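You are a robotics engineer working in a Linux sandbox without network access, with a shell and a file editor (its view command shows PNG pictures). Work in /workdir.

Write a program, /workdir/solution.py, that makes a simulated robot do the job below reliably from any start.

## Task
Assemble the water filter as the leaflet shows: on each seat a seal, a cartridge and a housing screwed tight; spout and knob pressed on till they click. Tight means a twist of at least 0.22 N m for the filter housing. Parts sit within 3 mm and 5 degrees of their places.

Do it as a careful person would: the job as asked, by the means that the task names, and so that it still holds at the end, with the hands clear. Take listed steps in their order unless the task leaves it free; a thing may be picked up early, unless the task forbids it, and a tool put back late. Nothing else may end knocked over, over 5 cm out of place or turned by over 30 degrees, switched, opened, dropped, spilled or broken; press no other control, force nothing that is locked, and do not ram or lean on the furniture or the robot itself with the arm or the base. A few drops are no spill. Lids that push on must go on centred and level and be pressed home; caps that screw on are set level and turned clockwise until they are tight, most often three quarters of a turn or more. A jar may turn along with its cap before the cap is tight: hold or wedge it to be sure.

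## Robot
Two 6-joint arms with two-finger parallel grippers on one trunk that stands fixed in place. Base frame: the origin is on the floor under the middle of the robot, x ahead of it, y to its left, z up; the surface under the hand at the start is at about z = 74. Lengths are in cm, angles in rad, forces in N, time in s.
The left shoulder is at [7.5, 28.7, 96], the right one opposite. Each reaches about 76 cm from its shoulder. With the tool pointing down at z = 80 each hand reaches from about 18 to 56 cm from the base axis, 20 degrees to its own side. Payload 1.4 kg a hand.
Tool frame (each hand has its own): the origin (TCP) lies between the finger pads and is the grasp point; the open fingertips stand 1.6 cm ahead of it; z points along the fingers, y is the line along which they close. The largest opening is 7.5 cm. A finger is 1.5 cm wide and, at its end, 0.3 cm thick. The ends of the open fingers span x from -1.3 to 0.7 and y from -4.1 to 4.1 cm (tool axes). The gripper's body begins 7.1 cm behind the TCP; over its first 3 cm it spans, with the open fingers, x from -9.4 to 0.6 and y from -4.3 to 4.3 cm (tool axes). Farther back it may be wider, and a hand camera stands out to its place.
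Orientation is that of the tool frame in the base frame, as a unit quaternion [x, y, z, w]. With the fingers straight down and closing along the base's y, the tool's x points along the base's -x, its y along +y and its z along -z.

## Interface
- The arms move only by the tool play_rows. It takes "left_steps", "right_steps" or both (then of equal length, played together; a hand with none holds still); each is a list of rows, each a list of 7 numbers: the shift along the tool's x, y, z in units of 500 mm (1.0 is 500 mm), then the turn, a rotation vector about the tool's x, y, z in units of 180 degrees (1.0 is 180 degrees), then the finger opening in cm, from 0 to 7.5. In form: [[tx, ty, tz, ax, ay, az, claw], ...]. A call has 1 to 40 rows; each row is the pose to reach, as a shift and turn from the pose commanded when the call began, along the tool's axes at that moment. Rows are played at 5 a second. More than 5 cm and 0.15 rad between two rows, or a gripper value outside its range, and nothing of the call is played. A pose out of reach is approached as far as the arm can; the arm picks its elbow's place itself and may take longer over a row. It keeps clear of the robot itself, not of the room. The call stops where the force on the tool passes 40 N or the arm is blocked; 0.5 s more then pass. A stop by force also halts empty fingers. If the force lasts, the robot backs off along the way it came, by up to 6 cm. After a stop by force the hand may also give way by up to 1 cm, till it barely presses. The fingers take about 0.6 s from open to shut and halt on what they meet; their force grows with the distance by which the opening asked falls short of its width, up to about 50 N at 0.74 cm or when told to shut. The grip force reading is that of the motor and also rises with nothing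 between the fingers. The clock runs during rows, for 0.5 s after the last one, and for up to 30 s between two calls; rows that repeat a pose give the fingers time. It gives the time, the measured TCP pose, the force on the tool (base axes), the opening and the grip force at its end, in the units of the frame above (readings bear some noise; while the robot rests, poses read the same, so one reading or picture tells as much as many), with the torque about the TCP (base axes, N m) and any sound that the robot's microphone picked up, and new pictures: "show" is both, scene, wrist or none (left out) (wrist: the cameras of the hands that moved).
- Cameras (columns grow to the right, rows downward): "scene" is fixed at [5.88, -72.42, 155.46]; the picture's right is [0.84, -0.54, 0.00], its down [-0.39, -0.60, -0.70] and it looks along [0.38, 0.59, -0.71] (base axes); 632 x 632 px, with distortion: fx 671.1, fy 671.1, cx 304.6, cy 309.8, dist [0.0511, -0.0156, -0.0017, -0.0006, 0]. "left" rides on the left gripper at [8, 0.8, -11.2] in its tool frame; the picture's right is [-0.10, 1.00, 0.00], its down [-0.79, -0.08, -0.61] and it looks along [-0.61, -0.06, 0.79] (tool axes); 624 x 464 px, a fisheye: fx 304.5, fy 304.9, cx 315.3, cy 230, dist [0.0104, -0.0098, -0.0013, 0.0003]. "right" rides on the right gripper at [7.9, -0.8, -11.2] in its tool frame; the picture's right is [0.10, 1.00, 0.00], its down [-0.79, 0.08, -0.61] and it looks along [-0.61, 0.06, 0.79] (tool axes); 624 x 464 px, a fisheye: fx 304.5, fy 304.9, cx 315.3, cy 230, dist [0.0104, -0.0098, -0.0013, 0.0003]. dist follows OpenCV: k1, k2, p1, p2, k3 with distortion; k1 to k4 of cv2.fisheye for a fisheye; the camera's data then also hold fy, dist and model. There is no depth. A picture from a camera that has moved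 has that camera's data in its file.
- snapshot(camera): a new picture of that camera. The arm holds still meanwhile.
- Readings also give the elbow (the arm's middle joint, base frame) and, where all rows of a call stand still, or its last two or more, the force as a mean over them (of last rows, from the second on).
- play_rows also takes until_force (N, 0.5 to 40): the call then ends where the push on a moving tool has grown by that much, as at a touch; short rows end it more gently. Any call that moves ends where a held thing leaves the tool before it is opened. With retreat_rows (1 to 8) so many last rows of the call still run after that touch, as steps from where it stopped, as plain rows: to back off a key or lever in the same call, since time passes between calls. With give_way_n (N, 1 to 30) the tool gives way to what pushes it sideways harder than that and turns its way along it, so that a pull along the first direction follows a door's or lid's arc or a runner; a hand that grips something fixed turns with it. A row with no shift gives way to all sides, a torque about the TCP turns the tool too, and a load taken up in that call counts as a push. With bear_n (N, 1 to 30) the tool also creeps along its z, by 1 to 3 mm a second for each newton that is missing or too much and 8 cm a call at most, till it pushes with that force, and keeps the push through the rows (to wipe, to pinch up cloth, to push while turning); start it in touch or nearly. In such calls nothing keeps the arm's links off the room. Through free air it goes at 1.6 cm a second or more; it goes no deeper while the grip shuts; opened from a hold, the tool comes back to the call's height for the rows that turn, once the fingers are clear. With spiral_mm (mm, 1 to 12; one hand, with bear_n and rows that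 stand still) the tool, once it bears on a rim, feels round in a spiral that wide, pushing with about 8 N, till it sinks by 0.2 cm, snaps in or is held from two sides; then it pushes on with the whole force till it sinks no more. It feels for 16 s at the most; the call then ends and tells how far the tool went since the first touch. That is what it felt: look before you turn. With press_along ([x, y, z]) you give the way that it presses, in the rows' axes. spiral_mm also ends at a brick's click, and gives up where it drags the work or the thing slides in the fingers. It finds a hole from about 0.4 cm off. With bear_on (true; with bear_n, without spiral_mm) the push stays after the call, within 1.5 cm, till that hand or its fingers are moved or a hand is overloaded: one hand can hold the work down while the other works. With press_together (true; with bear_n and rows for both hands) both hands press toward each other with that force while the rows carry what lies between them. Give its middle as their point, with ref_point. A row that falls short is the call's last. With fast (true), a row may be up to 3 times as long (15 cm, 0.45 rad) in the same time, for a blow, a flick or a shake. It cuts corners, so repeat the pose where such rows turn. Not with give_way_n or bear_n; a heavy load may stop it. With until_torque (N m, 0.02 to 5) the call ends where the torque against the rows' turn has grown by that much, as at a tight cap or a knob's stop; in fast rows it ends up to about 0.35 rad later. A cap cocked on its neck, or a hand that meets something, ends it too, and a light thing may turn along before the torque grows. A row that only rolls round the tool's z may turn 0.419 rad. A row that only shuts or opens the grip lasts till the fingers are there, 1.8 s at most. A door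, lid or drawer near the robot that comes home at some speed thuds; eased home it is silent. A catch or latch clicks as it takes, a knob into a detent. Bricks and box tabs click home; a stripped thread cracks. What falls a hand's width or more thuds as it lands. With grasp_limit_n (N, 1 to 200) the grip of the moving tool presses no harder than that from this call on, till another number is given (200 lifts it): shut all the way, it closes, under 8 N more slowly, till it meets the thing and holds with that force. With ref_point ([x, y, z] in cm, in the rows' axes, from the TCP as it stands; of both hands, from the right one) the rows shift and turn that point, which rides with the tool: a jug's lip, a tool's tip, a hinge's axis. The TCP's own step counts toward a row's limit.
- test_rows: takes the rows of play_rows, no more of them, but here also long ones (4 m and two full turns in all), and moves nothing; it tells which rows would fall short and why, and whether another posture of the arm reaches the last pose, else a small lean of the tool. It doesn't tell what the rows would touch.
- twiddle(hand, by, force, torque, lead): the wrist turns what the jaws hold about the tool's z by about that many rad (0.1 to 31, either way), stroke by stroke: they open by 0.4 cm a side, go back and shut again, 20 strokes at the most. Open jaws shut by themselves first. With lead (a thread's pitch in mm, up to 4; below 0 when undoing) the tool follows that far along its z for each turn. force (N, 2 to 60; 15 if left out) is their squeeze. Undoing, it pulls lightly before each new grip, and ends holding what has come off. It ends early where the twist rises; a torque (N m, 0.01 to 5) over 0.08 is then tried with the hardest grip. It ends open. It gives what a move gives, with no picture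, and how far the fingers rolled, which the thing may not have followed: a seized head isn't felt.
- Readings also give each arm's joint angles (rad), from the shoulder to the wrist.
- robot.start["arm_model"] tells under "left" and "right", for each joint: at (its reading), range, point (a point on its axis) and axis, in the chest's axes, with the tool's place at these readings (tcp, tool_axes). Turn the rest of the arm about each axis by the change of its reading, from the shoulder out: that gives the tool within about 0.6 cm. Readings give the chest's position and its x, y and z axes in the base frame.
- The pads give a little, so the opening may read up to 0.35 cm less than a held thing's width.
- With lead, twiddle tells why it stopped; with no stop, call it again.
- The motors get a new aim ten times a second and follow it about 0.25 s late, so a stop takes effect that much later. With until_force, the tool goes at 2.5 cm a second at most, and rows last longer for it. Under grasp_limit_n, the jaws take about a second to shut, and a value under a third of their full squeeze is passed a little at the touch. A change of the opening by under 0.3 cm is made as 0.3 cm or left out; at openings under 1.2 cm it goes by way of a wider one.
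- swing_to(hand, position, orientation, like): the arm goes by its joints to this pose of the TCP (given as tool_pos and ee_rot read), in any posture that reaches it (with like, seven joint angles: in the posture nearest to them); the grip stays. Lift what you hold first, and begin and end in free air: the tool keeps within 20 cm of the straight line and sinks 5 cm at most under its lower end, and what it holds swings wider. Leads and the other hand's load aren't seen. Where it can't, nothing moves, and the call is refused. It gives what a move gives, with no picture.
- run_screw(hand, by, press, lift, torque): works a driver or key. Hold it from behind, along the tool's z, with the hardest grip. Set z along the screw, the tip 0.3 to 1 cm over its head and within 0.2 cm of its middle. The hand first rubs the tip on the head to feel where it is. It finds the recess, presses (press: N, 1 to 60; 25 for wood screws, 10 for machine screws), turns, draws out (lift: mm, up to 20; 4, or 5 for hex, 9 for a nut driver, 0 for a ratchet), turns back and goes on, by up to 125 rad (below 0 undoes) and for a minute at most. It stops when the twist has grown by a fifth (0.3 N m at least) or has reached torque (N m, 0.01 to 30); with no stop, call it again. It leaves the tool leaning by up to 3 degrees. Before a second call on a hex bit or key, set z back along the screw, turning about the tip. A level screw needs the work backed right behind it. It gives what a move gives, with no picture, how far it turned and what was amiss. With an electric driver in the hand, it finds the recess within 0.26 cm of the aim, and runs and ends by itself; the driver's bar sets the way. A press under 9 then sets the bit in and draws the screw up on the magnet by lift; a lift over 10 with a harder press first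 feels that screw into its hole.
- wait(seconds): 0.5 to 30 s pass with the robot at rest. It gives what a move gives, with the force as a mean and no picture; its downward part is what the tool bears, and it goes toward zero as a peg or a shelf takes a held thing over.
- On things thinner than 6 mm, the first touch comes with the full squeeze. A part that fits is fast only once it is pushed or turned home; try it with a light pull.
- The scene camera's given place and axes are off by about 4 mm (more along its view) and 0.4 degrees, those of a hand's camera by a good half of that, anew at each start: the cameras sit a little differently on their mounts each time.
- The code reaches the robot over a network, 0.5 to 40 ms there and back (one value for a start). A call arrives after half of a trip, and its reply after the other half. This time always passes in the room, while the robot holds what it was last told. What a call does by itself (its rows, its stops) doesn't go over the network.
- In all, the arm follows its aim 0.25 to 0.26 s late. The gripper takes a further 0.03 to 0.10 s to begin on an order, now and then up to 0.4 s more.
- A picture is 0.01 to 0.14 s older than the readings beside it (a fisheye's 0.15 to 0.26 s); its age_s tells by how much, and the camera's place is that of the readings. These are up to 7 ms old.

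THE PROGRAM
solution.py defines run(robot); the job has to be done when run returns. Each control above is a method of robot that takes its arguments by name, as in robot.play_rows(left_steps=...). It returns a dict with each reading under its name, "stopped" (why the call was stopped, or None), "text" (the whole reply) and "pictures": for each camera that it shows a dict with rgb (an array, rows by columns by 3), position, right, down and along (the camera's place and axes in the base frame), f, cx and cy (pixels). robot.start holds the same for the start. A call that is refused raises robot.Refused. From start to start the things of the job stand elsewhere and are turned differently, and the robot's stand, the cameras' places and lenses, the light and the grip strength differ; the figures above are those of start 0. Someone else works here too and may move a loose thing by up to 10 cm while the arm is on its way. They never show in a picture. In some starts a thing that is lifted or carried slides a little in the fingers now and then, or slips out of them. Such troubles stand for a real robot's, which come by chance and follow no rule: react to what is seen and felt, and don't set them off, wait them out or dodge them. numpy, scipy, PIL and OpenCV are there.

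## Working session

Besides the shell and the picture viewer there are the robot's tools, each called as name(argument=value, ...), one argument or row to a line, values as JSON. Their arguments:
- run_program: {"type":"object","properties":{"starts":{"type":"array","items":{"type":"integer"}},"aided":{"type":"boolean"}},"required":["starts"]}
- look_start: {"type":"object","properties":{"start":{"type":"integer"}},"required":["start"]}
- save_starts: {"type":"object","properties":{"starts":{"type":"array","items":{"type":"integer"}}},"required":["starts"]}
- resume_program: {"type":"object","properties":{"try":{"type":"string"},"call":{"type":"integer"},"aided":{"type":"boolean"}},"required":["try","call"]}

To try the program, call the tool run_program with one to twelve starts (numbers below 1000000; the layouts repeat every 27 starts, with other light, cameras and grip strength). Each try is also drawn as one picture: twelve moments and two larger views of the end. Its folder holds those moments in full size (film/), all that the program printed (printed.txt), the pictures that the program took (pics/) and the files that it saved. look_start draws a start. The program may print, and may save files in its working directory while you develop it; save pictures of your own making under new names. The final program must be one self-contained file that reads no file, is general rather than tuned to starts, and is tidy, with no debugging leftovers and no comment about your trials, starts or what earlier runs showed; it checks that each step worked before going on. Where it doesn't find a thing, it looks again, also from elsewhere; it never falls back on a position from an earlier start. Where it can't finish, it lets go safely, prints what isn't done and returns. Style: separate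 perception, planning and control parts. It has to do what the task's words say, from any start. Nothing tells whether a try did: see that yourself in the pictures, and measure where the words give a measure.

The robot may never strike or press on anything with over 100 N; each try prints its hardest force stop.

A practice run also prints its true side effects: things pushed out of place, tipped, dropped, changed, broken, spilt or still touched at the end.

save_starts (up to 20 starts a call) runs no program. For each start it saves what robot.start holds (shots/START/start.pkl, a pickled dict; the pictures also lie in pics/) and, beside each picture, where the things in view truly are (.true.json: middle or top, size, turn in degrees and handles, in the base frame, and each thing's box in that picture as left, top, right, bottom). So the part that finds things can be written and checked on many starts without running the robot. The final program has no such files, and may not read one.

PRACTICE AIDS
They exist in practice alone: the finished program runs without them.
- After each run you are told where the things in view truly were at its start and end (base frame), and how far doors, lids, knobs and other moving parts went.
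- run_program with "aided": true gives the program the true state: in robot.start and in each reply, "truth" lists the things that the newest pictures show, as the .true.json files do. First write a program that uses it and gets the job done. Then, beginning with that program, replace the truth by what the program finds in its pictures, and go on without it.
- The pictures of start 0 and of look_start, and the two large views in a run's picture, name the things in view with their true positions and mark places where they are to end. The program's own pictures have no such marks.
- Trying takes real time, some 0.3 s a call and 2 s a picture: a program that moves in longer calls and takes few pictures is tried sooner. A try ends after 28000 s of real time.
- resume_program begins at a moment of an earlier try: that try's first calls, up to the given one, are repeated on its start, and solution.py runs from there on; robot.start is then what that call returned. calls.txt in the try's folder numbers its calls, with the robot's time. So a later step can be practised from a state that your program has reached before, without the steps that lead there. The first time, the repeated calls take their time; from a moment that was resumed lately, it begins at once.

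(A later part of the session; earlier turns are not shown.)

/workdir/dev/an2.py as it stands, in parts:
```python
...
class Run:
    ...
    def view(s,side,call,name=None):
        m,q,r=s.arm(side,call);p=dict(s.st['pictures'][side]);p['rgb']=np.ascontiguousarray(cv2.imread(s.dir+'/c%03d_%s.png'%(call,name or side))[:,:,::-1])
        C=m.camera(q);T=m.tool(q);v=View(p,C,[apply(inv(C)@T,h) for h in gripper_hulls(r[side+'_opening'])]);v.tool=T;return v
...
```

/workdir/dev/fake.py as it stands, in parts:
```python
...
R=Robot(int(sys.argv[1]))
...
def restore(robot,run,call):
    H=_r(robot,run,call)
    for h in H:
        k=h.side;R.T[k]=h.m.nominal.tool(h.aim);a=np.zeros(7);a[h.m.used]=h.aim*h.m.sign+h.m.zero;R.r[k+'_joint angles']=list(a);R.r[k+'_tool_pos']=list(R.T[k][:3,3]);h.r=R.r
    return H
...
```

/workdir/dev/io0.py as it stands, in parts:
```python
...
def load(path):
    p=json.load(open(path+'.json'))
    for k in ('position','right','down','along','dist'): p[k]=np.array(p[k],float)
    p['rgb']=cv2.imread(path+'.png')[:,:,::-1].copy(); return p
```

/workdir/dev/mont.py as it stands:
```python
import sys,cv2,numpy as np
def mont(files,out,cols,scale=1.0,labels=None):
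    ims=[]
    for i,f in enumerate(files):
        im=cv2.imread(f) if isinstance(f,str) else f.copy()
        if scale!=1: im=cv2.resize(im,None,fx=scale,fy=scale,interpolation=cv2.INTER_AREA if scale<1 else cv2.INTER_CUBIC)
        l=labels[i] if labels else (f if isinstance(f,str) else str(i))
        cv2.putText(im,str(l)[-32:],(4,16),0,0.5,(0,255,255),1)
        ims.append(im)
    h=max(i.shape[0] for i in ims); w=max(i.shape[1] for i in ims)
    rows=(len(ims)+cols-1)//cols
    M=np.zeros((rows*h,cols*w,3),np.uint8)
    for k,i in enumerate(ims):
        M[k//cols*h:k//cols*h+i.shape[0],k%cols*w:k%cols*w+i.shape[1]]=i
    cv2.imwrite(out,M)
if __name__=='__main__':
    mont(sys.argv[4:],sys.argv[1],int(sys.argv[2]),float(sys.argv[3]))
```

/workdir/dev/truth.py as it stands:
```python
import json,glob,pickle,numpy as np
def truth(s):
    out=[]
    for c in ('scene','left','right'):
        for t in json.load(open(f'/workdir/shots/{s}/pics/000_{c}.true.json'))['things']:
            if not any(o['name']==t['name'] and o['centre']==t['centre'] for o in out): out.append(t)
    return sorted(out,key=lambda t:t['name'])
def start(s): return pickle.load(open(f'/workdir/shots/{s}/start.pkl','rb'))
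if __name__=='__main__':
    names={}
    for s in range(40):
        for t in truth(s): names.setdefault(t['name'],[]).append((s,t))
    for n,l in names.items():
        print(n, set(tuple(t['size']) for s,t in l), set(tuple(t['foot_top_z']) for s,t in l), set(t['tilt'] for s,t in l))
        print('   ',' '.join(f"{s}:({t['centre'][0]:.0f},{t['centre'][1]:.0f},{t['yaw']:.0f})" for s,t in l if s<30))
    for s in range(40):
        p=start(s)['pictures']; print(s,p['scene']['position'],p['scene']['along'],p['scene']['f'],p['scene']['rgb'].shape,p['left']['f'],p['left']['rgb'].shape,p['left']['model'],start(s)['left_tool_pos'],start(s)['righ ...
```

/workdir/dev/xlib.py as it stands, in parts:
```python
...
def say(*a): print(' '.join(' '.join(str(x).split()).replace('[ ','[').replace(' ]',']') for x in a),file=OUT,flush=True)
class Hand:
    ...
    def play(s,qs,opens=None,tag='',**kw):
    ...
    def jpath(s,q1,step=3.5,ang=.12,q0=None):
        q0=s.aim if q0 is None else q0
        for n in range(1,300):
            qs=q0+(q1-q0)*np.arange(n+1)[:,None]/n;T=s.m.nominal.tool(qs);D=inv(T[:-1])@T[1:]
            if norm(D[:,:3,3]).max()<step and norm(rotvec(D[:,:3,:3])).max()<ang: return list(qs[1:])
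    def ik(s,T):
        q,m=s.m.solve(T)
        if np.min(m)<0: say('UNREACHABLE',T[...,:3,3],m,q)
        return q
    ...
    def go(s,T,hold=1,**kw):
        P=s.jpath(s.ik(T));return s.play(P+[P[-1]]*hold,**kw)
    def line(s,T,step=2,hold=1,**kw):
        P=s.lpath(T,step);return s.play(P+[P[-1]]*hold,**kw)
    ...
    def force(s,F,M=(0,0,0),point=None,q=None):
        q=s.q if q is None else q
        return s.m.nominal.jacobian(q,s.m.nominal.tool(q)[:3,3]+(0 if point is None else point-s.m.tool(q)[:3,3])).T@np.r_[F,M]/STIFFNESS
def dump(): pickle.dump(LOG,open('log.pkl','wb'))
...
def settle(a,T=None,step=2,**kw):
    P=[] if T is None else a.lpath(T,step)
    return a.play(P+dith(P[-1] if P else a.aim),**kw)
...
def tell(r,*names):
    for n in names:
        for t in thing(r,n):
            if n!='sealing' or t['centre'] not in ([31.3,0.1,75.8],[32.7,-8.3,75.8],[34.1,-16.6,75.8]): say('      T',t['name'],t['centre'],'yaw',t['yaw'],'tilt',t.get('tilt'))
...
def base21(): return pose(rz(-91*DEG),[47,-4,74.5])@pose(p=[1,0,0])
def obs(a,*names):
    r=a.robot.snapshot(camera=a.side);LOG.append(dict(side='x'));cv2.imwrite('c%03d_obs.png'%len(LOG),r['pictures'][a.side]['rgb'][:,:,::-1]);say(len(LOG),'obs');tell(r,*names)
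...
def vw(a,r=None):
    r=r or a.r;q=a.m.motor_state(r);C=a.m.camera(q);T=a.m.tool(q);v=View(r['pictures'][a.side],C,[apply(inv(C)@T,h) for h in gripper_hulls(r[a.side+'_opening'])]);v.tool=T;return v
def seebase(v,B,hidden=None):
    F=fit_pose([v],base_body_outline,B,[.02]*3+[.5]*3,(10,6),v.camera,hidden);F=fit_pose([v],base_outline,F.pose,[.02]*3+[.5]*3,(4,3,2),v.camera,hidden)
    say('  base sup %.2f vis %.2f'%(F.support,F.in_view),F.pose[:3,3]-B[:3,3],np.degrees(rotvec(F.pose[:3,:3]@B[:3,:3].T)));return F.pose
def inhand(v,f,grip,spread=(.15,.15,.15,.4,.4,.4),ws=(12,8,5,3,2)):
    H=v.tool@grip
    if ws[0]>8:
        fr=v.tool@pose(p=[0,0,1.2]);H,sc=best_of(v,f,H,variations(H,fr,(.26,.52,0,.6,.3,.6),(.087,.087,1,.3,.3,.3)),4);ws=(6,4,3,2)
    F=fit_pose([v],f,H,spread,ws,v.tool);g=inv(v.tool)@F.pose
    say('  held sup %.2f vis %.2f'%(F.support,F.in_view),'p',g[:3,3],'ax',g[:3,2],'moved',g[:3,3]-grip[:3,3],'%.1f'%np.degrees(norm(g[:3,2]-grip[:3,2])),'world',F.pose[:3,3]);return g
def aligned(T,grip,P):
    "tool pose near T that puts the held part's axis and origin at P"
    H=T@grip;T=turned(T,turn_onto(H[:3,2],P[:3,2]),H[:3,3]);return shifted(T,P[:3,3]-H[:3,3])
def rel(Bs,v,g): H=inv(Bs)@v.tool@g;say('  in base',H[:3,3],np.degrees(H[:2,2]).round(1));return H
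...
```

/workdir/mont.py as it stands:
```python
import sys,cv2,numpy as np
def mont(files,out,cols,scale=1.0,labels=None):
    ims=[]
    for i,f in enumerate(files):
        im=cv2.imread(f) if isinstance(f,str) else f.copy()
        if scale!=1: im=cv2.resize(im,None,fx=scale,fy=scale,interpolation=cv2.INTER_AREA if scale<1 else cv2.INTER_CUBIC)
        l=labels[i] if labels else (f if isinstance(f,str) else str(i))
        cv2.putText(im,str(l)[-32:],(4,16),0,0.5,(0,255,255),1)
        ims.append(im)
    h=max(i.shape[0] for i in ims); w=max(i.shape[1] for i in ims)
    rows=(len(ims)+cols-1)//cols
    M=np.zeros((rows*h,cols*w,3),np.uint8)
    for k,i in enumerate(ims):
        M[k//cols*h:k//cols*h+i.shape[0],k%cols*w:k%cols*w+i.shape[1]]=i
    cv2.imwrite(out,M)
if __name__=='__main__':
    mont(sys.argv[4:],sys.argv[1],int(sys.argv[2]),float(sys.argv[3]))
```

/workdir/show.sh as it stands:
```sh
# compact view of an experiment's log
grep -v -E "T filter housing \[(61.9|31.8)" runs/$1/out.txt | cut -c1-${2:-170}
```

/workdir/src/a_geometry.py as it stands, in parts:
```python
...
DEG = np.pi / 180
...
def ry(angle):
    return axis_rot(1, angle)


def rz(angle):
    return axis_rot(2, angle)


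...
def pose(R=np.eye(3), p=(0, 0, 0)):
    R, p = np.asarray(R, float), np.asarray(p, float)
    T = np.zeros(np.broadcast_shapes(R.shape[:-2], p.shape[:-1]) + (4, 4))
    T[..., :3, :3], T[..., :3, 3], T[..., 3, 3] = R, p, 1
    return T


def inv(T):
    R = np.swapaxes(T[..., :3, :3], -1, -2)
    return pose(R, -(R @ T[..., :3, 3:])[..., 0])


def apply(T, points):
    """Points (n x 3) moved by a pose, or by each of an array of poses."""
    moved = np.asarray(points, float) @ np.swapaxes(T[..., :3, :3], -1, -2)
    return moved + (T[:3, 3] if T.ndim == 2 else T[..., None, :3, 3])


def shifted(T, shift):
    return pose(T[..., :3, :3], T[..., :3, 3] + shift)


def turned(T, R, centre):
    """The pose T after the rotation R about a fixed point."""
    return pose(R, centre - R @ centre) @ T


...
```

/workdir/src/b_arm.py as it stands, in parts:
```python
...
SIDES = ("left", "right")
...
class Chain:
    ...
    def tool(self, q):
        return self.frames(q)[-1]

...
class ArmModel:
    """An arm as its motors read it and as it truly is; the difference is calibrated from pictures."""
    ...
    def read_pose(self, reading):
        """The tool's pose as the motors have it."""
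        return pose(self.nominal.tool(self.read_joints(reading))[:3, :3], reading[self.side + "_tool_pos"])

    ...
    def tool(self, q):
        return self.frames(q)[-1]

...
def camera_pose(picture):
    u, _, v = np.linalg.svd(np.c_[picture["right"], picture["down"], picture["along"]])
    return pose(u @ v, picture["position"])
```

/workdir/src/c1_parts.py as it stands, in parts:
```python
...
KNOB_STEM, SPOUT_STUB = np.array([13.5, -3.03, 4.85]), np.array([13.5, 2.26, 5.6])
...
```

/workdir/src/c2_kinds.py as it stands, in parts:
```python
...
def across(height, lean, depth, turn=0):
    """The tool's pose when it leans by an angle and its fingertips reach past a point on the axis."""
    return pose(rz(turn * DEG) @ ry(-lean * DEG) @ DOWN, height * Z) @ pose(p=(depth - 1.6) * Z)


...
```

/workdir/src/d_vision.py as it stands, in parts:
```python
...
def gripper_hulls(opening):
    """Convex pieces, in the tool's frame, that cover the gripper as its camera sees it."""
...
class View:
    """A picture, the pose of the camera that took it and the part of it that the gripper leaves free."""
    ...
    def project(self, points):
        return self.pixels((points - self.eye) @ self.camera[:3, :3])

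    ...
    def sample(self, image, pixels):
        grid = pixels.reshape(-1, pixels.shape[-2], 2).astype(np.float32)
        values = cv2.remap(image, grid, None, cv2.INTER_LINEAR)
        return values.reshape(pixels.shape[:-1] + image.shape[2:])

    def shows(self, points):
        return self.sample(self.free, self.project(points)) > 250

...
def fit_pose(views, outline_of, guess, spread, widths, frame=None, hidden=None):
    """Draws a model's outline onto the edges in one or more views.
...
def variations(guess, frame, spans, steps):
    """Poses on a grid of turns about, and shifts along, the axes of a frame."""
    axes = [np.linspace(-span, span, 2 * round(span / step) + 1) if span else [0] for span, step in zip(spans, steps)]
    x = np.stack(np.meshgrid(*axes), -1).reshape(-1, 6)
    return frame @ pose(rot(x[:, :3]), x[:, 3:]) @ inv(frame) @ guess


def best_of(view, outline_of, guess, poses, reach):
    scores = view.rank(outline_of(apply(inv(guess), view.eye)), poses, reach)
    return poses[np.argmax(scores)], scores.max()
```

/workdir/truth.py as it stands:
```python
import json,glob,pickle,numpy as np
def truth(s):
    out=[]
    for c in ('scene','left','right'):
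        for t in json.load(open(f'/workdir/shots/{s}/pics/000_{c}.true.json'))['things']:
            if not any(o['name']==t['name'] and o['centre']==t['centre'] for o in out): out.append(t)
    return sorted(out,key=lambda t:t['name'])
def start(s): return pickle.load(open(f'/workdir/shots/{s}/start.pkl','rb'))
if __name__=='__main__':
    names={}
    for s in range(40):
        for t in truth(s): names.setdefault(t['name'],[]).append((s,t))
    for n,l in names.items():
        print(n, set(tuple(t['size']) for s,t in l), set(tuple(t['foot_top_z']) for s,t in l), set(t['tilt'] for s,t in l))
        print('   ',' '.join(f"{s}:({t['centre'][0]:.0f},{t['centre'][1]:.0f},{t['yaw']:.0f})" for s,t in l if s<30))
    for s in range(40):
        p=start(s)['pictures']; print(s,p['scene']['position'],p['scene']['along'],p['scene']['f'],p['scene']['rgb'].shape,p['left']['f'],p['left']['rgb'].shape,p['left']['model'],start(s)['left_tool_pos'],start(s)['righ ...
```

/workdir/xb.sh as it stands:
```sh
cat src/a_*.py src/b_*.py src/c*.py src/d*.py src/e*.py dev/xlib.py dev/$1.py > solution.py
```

View /workdir/v/a.png

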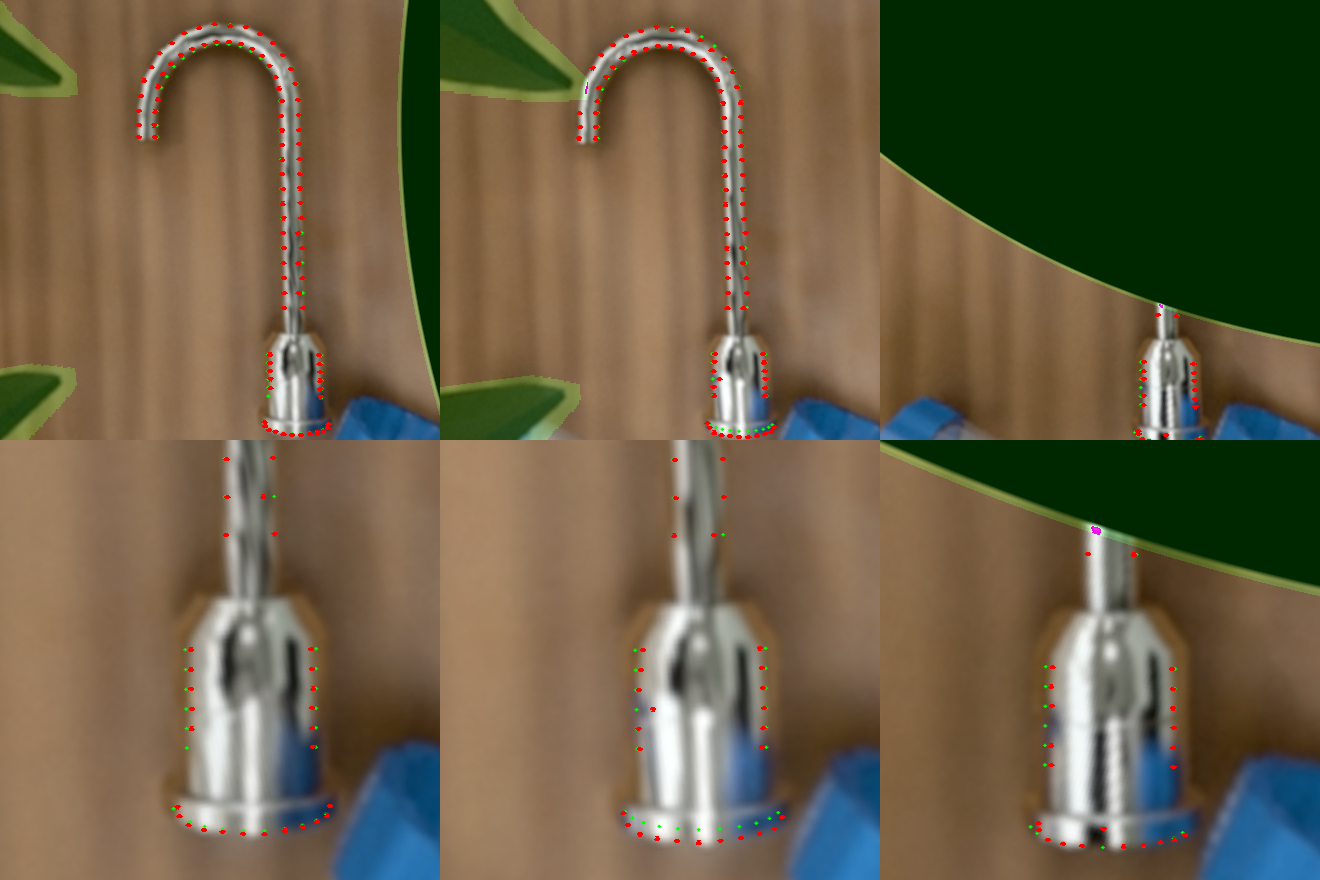

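```bash
cd /workdir && cat > dev/x18.py <<'E'
def run(robot):
  try:
    B=base21();L,R=restore(robot,'022_start21',231);f=spout_outline
    P=pose(rz(-93*DEG)@ry(93.5*DEG)@rz(90*DEG),[34.07-.54,-33.2-.1,75.25+.09]);P=turned(P,rz(.6*DEG),P[:3,3])
    for turn in (90,-90):
        g=across(5.3,65,.55,turn)
        if (P@g)[2,2]<0: break
    G0=P@g;R.go(shifted(G0,12*Z),opens=3);settle(R,G0@pose(p=-4*Z),show='wrist',tag='pre');v=vw(R);fr=pose(p=apply(P,5*Z))
    P,sc=best_of(v,f,P,variations(P,fr,(0,0,.07,1,1,0),(1,1,.035,.2,.2,1)),3);F=fit_pose([v],f,P,[.01,.01,.05,.4,.4,.1],(4,3,2),fr);say('spout',F.pose[:3,3],F.support,F.in_view);G0=F.pose@g
    settle(R,G0,1,tag='at');R.play([R.aim]*2,0,grasp_limit_n=200,tag='grip');gr=inv(R.T)@F.pose
    r=R.line(shifted(G0,4*Z),hold=2,show='wrist',tag='lift');tell(r,'swivel');gr=inhand(vw(R),f,gr,(.03,.03,.03,.2,.2,.2),ws=(6,4,3,2))
    R.line(shifted(G0,18*Z));T=pose(rz(10*DEG),apply(B,SPOUT_STUB))@across(5.3,65,.55)
    at=lambda Bs,h:aligned(T,gr,Bs@pose(p=[*SPOUT_STUB[:2],h]))
    L.go(L.view(apply(B,SPOUT_STUB),45,25,-60,.45))
    R.go(shifted(at(B,14),-6*Y));R.line(at(B,9));Bs=B
    for h in (6.4,6.0,5.0,4.2,3.4):
        r=settle(R,at(Bs,h),1,show='wrist',tag='above');v=vw(R);Bs=seebase(v,B);rel(Bs,v,gr);rel(Bs,v,inhand(v,f,gr,(.03,.03,.03,.2,.2,.2),ws=(6,4,3,2)));tell(r,'swivel')
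    obs(L,'swivel');q=R.q
    for F in (6,10,14,18,22,26):
        d=R.force(-F*Z,q=q,point=apply(Bs,SPOUT_STUB));n=max(len(R.jpath(q+d,3,.07,q)),3)
        r=R.play([q+d*i/n for i in list(range(1,n+1))+[n]+list(range(n-1,-1,-1))+[0]],tag='ramp %d'%F,show='wrist');tell(r,'swivel')
        if 'heard' in r or r['stopped']: break
    obs(L,'swivel');T=R.m.tool(R.aim);c=apply(Bs,SPOUT_STUB)
    for k in range(1,4):
        r=R.play(R.ik(np.array([turned(T,rz((15*(k-1)+i*5)*DEG),c) for i in (1,2,3,3)])),tag='swivel',show='wrist');tell(r,'swivel')
  finally: dump()
E
sh xb.sh x18 && python3 dev/fake.py 21 && grep -c UNREACH /tmp/fake/out.txt
```

```text
fake ok 64.1 23
0
```

resume_program(
  try="022_start21",
  call=231,
  aided=true,
)

```text
start 21: the program ran to its end; ended at 572 s after 23 calls; force stops 0; side effects: wf spout is still touched; picture: runs/024_start21/film.png
truly, at the start (base frame, cm): water filter base middle [47.0, -4.0, 77.3], turned -91.0 degrees; sealing ring middle [31.3, 0.1, 75.8], turned -81.0 degrees; white sediment cartridge middle [65.9, 25.4, 77.8], turned -91.0 degrees; sealing ring middle [32.7, -8.3, 75.8], turned -81.0 degrees; black carbon cartridge middle [42.5, 34.4, 77.8], turned 146.0 degrees; sealing ring middle [34.1, -16.6, 75.8], turned -81.0 degrees; orange mineral cartridge middle [59.8, 13.4, 77.8], turned -134.0 degrees; filter housing middle [61.9, -21.1, 76.8], turned -3.0 degrees; filter housing middle [31.8, -28.5, 76.8], turned 63.0 degrees; filter housing middle [40.7, -30.1, 76.8], turned 152.0 degrees; swivel spout middle [36.2, -41.3, 75.0], turned -3.0 degrees; tap knob middle [49.2, 34.9, 74.9], turned -170.0 degrees; seal rest middle [32.7, -8.3, 74.8], turned -81.0 degrees; spout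 holder middle [56.5, -34.0, 75.5], turned -90.0 degrees
truly, at the end (base frame, cm): water filter base middle [47.0, -4.0, 77.3], turned -91.0 degrees; sealing ring middle [47.1, 6.5, 77.8], turned -79.0 degrees; white sediment cartridge middle [65.9, 25.4, 77.8], turned -91.0 degrees; sealing ring middle [47.0, -2.3, 77.8], turned -84.0 degrees; black carbon cartridge middle [47.0, -2.4, 82.9], turned 94.0 degrees; sealing ring middle [46.8, -11.1, 77.8], turned -48.0 degrees; orange mineral cartridge middle [59.8, 13.4, 77.8], turned -134.0 degrees; filter housing middle [61.9, -21.1, 76.8], turned -3.0 degrees; filter housing middle [32.2, -28.9, 76.7], turned -27.0 degrees; filter housing middle [47.0, -2.3, 83.1], turned 138.0 degrees; swivel spout middle [48.4, -16.1, 86.2], turned 101.0 degrees; tap knob middle [43.7, -18.4, 79.2], turned 138.0 degrees; spout holder middle [56.5, -34.0, 75.5], turned -90.0 degrees; seal rest middle [32.6, -8.3, 74.8], turned -80.0 degrees; leaflet middle [83.2, -9.4, 87.3], turned -97.0 degrees
```

```bash
cd /workdir && sh show.sh 024_start21 300 | sed 's/ world.*//; s/ p \[[^]]*\] dr/ dr/' | grep -v -E "stops so|  [rl] t"; cd runs/024_start21; python3 ../../mont.py ../../v/a.png 3 0.7 c233_right.png c236_right.png c241_right.png c242_right.png c245_right.png c246_obs.png
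```

```text
233 pre r t523.6 13 dr [-0.7 0.1 0.9] dp [0.46 -0.23 0.13] F [-0.3 0.6 -0.2] [-0.03 -0.01 -0.02] o 2.96 0.1  
spout [33.28 -32.92 75.36] 0.803030303030303 0.7415730337078652
234 at r t526.8 13 dr [-0.7 -0. 0.7] dp [0.41 -0.27 0.11] F [-0.1 -0.3 -0.7] [-0.04 -0.01 0.01] o 2.96 0.0  
235 grip r t527.9 2 dr [-0.6 -0. 0.7] dp [0.41 -0.25 0.12] F [0.2 -0.1 -0.1] [0.03 0.03 0.] o 0.78 60.0  
236 lift r t529.3 4 dr [-0.6 0.1 0.7] dp [0.35 -0.05 -0.21] F [0.4 -0.4 -1.8] [-0.04 -0.01 -0.02] o 0.78 60.0  
T swivel spout [36.4, -41.2, 78.6] yaw -2.0 tilt 94
held sup 0.42 vis 0.35 p [5. -0.22 3.47] ax [-0.91 -0.02 -0.42] moved [0.01 0.11 0.02] 0.5
241 above r t544.6 11 dr [-0.9 1.2 0.8] dp [-0.17 -0.11 -0.66] F [0.7 0.2 -1.1] [0. -0.03 0.01] o 0.78 59.7  
base sup 0.43 vis 0.58 [-0.3 -0.07 -0.08] [-0.29 0.54 -0.39]
in base [13.63 2.3 5.74] [-0.7 0.6]
held sup 0.38 vis 0.36 p [5.12 -0.17 3.48] ax [-0.91 -0.02 -0.41] moved [0.12 0.05 0.01] 0.2
in base [13.59 2.25 5.63] [-0.6 0.8]
T swivel spout [48.5, -15.8, 88.2] yaw 102.0 tilt 2
242 above r t547.0 9 dr [-1.1 1.2 0.8] dp [-0.15 -0.24 -0.68] F [-0.6 0.6 -3.] [-0.02 -0.03 -0.05] o 0.78 60.5  
base sup 0.43 vis 0.60 [-0.2 -0.18 -0.11] [-0.41 0.48 -0.48]
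in base [13.75 1.93 5.29] [-1. 1.3]
held sup 0.47 vis 0.36 p [5.01 -0.19 3.48] ax [-0.91 -0.02 -0.42] moved [0.01 0.04 0.01] 0.0
in base [13.71 1.92 5.28] [-1. 1.2]
T swivel spout [48.2, -15.8, 87.8] yaw 102.0 tilt 3
243 above r t549.6 10 dr [-0.7 0.7 0.9] dp [0.02 0.01 -0.36] F [-1.2 -1. -0.5] [0.02 -0.07 0.01] o 0.78 59.5  
base sup 0.41 vis 0.60 [-0.28 -0.08 -0.13] [-0.49 0.47 -0.55]
in base [13.65 2.31 4.63] [-0.7 0.7]
held sup 0.47 vis 0.36 p [4.99 -0.22 3.55] ax [-0.91 -0.02 -0.42] moved [-0.01 0.01 0.08] 0.3
in base [13.63 2.37 4.6] [-0.8 0.4]
T swivel spout [48.5, -15.8, 87.1] yaw 102.0 tilt 2
244 above r t552.0 9 dr [-0.5 0.3 0.5] dp [0.12 -0.04 -0.28] F [-0.7 -0.5 1.4] [0.04 0.15 -0.01] o 0.78 60.6  
base sup 0.27 vis 0.62 [-0.26 -0. 0.03] [0.5 -0.37 -0.79]
in base [13.58 2.45 3.95] [-1.5 1.2]
held sup 0.42 vis 0.35 p [4.99 -0.15 3.43] ax [-0.91 -0.02 -0.41] moved [-0.01 0.07 -0.04] 0.1
in base [13.52 2.4 3.97] [-1.6 1.2]
T swivel spout [48.5, -15.8, 86.4] yaw 101.0 tilt 2
245 above r t554.4 9 dr [-0. -0.9 0.2] dp [0.21 -0.04 0.34] F [-3.5 -1.3 5.] [0.01 0.39 0.01] o 0.78 59.3  
base sup 0.28 vis 0.59 [-0.35 0. 0.16] [1.5 -1.16 -0.48]
in base [13.47 2.63 3.84] [-1. -0.2]
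held sup 0.39 vis 0.35 p [4.97 -0.26 3.52] ax [-0.91 -0.01 -0.42] moved [-0.03 -0.03 0.04] 0.6
in base [13.5 2.69 3.84] [-1.5 -0.5]
T swivel spout [48.4, -16.0, 86.4] yaw 101.0 tilt 1
246 obs
T swivel spout [48.4, -16.0, 86.4] yaw 101.0 tilt 1
247 ramp 6 r t556.6 8 dr [0.1 -0. 0.2] dp [0.02 -0.06 0.04] F [-3.3 -1.4 2.6] [0.1 0.12 -0.02] o 0.78 60.5  
T swivel spout [48.4, -16.0, 86.4] yaw 101.0 tilt 1
248 ramp 10 r t559.6 12 dr [0.4 0.1 0.2] dp [0.04 -0.04 0.] F [-3.2 -1. 3.3] [0.11 0.23 -0.03] o 0.78 60.3  
T swivel spout [48.4, -16.0, 86.3] yaw 101.0 tilt 0
249 ramp 14 r t563.3 16 dr [0.2 0.2 0.3] dp [0.07 -0.04 -0.02] F [-3.1 -1.5 3.6] [0.17 0.28 0.] o 0.78 60.0  
T swivel spout [48.5, -16.0, 86.3] yaw 101.0 tilt 0
250 ramp 18 r t567.9 20 dr [0.4 0.4 0.] dp [0.02 -0.15 -0.15] F [-3.9 -1.3 6.4] [0.13 0.55 0.] o 0.78 59.4  [('heard', 'snap')]
T swivel spout [48.4, -16.1, 86.2] yaw 101.0 tilt 0
251 obs
T swivel spout [48.4, -16.1, 86.2] yaw 101.0 tilt 0
252 swivel r t569.3 4 dr [0.3 0.5 -0.9] dp [0.15 -0.18 -0.13] F [-0.4 0.8 -0.9] [0.3 -0.1 -0.2] o 0.78 60.6  
T swivel spout [48.4, -16.1, 86.2] yaw 101.0 tilt 0
253 swivel r t570.7 4 dr [-0.1 1. -1.] dp [0.2 -0.17 -0.15] F [-0.1 0.6 0.4] [0.25 -0.01 -0.12] o 0.78 60.3  
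T swivel spout [48.4, -16.1, 86.2] yaw 101.0 tilt 0
254 swivel r t572.0 4 dr [-0.6 1. -1.1] dp [0.23 -0.27 -0.21] F [0. 1.9 -1.3] [0.27 0.16 -0.11] o 0.78 60.4  
T swivel spout [48.4, -16.1, 86.2] yaw 101.0 tilt 0
```

View /workdir/v/a.png

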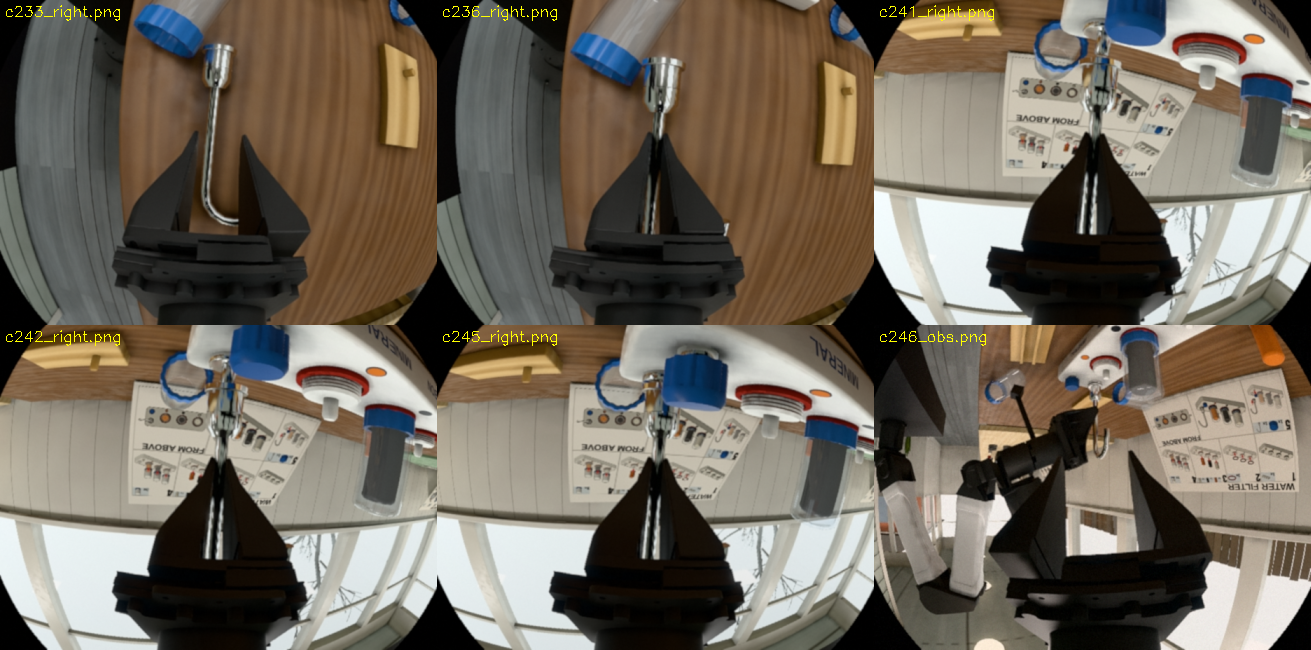

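```bash
cd /workdir
cat > dev/col.py <<'E'
exec(open('/workdir/dev/an2.py').read())
rows={};G=[]
for s in range(40):
    st=start(s)
    for side in SIDES:
        p=st['pictures'][side];rgb=cv2.GaussianBlur(p['rgb'],(0,0),1).astype(np.float32)+1
        m=ArmModel(st,side);C=camera_pose(p);T=m.read_pose(st);v=View(p,C,[apply(inv(C)@T,h) for h in gripper_hulls(7.5)])
        P=np.stack(np.meshgrid(np.arange(30,76,1.),np.arange(-55,56,1.),[74]),-1).reshape(-1,3);P=P[v.shows(P)];c=v.sample(rgb,v.project(P))
        a,b=np.log(c[:,0]/c[:,1]),np.log(c[:,1]/c[:,2]);w=(a>.12)&(a<.65)&(b>.1)&(b<.8);med=np.median(c[w],0);G.append(np.r_[med,w.mean()])
        I=rgb*np.array([140,100,68])/med
        f='/workdir/shots/%d/pics/000_%s.true.json'%(s,side)
        if not os.path.exists(f): continue
        J=json.load(open(f));J=J if isinstance(J,list) else J.get('things',J)
        for t in J:
            x0,y0,x1,y1=t['box'];n=t['name'];B=I[y0:y1,x0:x1].reshape(-1,3);fr=v.free[y0:y1,x0:x1]
            if fr.size==0 or fr.min()==0: continue
            if 'cartridge' in n or 'knob' in n or 'holder' in n: c=I[(y0+y1)//2,(x0+x1)//2]
            elif 'sealing' in n: c=B[np.argsort(B[:,0]/B[:,1])[-len(B)//12]]
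            elif 'housing' in n: c=B[np.argsort(B[:,2]/B[:,0])[-len(B)//20]];rows.setdefault('body',[]).append(I[(y0+y1)//2,(x0+x1)//2])
            else: continue
            rows.setdefault(n,[]).append(c)
        if s<40: rows.setdefault('wood',[]).extend(v.sample(I.astype(np.float32),v.project(P))[w][::20])
G=np.array(G);print('wood',np.percentile(G,[0,10,50,90,100],axis=0).T)
for n,c in rows.items():
    c=np.array(c);F=np.c_[np.log(c[:,0]/c[:,1]),np.log(c[:,1]/c[:,2]),c[:,1]/100];print(n[:12],len(c),*np.percentile(F,[2,15,50,85,98],axis=0).T)
E
ls shots/0 shots/0/pics; python3 dev/col.py
```

```text
shots/0:
pics
start.pkl

shots/0/pics:
000_left.json
000_left.png
000_left.true.json
000_right.json
000_right.png
000_right.true.json
000_scene.json
000_scene.png
000_scene.true.jsonTraceback (most recent call last):
  File "/workdir/dev/col.py", line 15, in <module>
    x0,y0,x1,y1=t['box'];n=t['name'];B=I[y0:y1,x0:x1].reshape(-1,3);fr=v.free[y0:y1,x0:x1]
                ~^^^^^^^
KeyError: 'box'
```

```bash
cd /workdir; ls; ls src dev runs | head -100; wc -l src/*.py dev/*.py
```

```text
dev
kin0.py
mont.py
pics
runs
shots
show.sh
solution.py
src
start0
truth.py
v
xb.sh
dev:
__pycache__
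an.py
an2.py
ba0.py
ba1.py
bl.py
cal1.pkl
cal1.py
cal2.py
cal3.py
col.py
crop.py
ctl0.py
dims.py
edge0.py
fake.py
fr1.py
gv.py
hv.py
hv2.py
hv3.py
hv4.py
hv5.py
hv6.py
io0.py
kin.py
lay.py
mont.py
p1.py
st1.py
truth.py
tw.py
vis0.py
x1.py
x10.py
x11.py
x12.py
x13.py
x14.py
x15.py
x16.py
x17.py
x18.py
x2.py
x3.py
x4.py
x5.py
x6.py
x7.py
x8.py
x9.py
xlib.py
xvis.py
zoom.py

runs:
003_start21
004_start21
005_start16
005_start2
005_start6
006_start21
007_start21
008_start21
009_start21
010_start21
011_start21
012_start21
013_start21
014_start21
015_start21
016_start21
017_start21
018_start21
019_start21
020_start21
021_start21
022_start21
023_start21
024_start21

src:
a_geometry.py
b_arm.py
c1_parts.py
c2_kinds.py
d_vision.py
e_plan.py
   125 src/a_geometry.py
   142 src/b_arm.py
   166 src/c1_parts.py
   150 src/c2_kinds.py
   183 src/d_vision.py
    84 src/e_plan.py
    13 dev/an.py
    40 dev/an2.py
    45 dev/ba0.py
    32 dev/ba1.py
    10 dev/bl.py
    18 dev/cal1.py
    37 dev/cal2.py
    30 dev/cal3.py
    25 dev/col.py
     9 dev/crop.py
    51 dev/ctl0.py
    27 dev/dims.py
    94 dev/edge0.py
    31 dev/fake.py
    16 dev/fr1.py
    15 dev/gv.py
    16 dev/hv.py
    14 dev/hv2.py
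     7 dev/hv3.py
    35 dev/hv4.py
    15 dev/hv5.py
     8 dev/hv6.py
     5 dev/io0.py
    46 dev/kin.py
    16 dev/lay.py
    17 dev/mont.py
    11 dev/p1.py
    20 dev/st1.py
    17 dev/truth.py
    15 dev/tw.py
    27 dev/vis0.py
    28 dev/x1.py
    23 dev/x10.py
    18 dev/x11.py
    17 dev/x12.py
    18 dev/x13.py
    30 dev/x14.py
    21 dev/x15.py
    15 dev/x16.py
    14 dev/x17.py
    26 dev/x18.py
    23 dev/x2.py
    35 dev/x3.py
    21 dev/x4.py
    20 dev/x5.py
    23 dev/x6.py
    15 dev/x7.py
    23 dev/x8.py
    44 dev/x9.py
   133 dev/xlib.py
   120 dev/xvis.py
    10 dev/zoom.py
  2289 total
```

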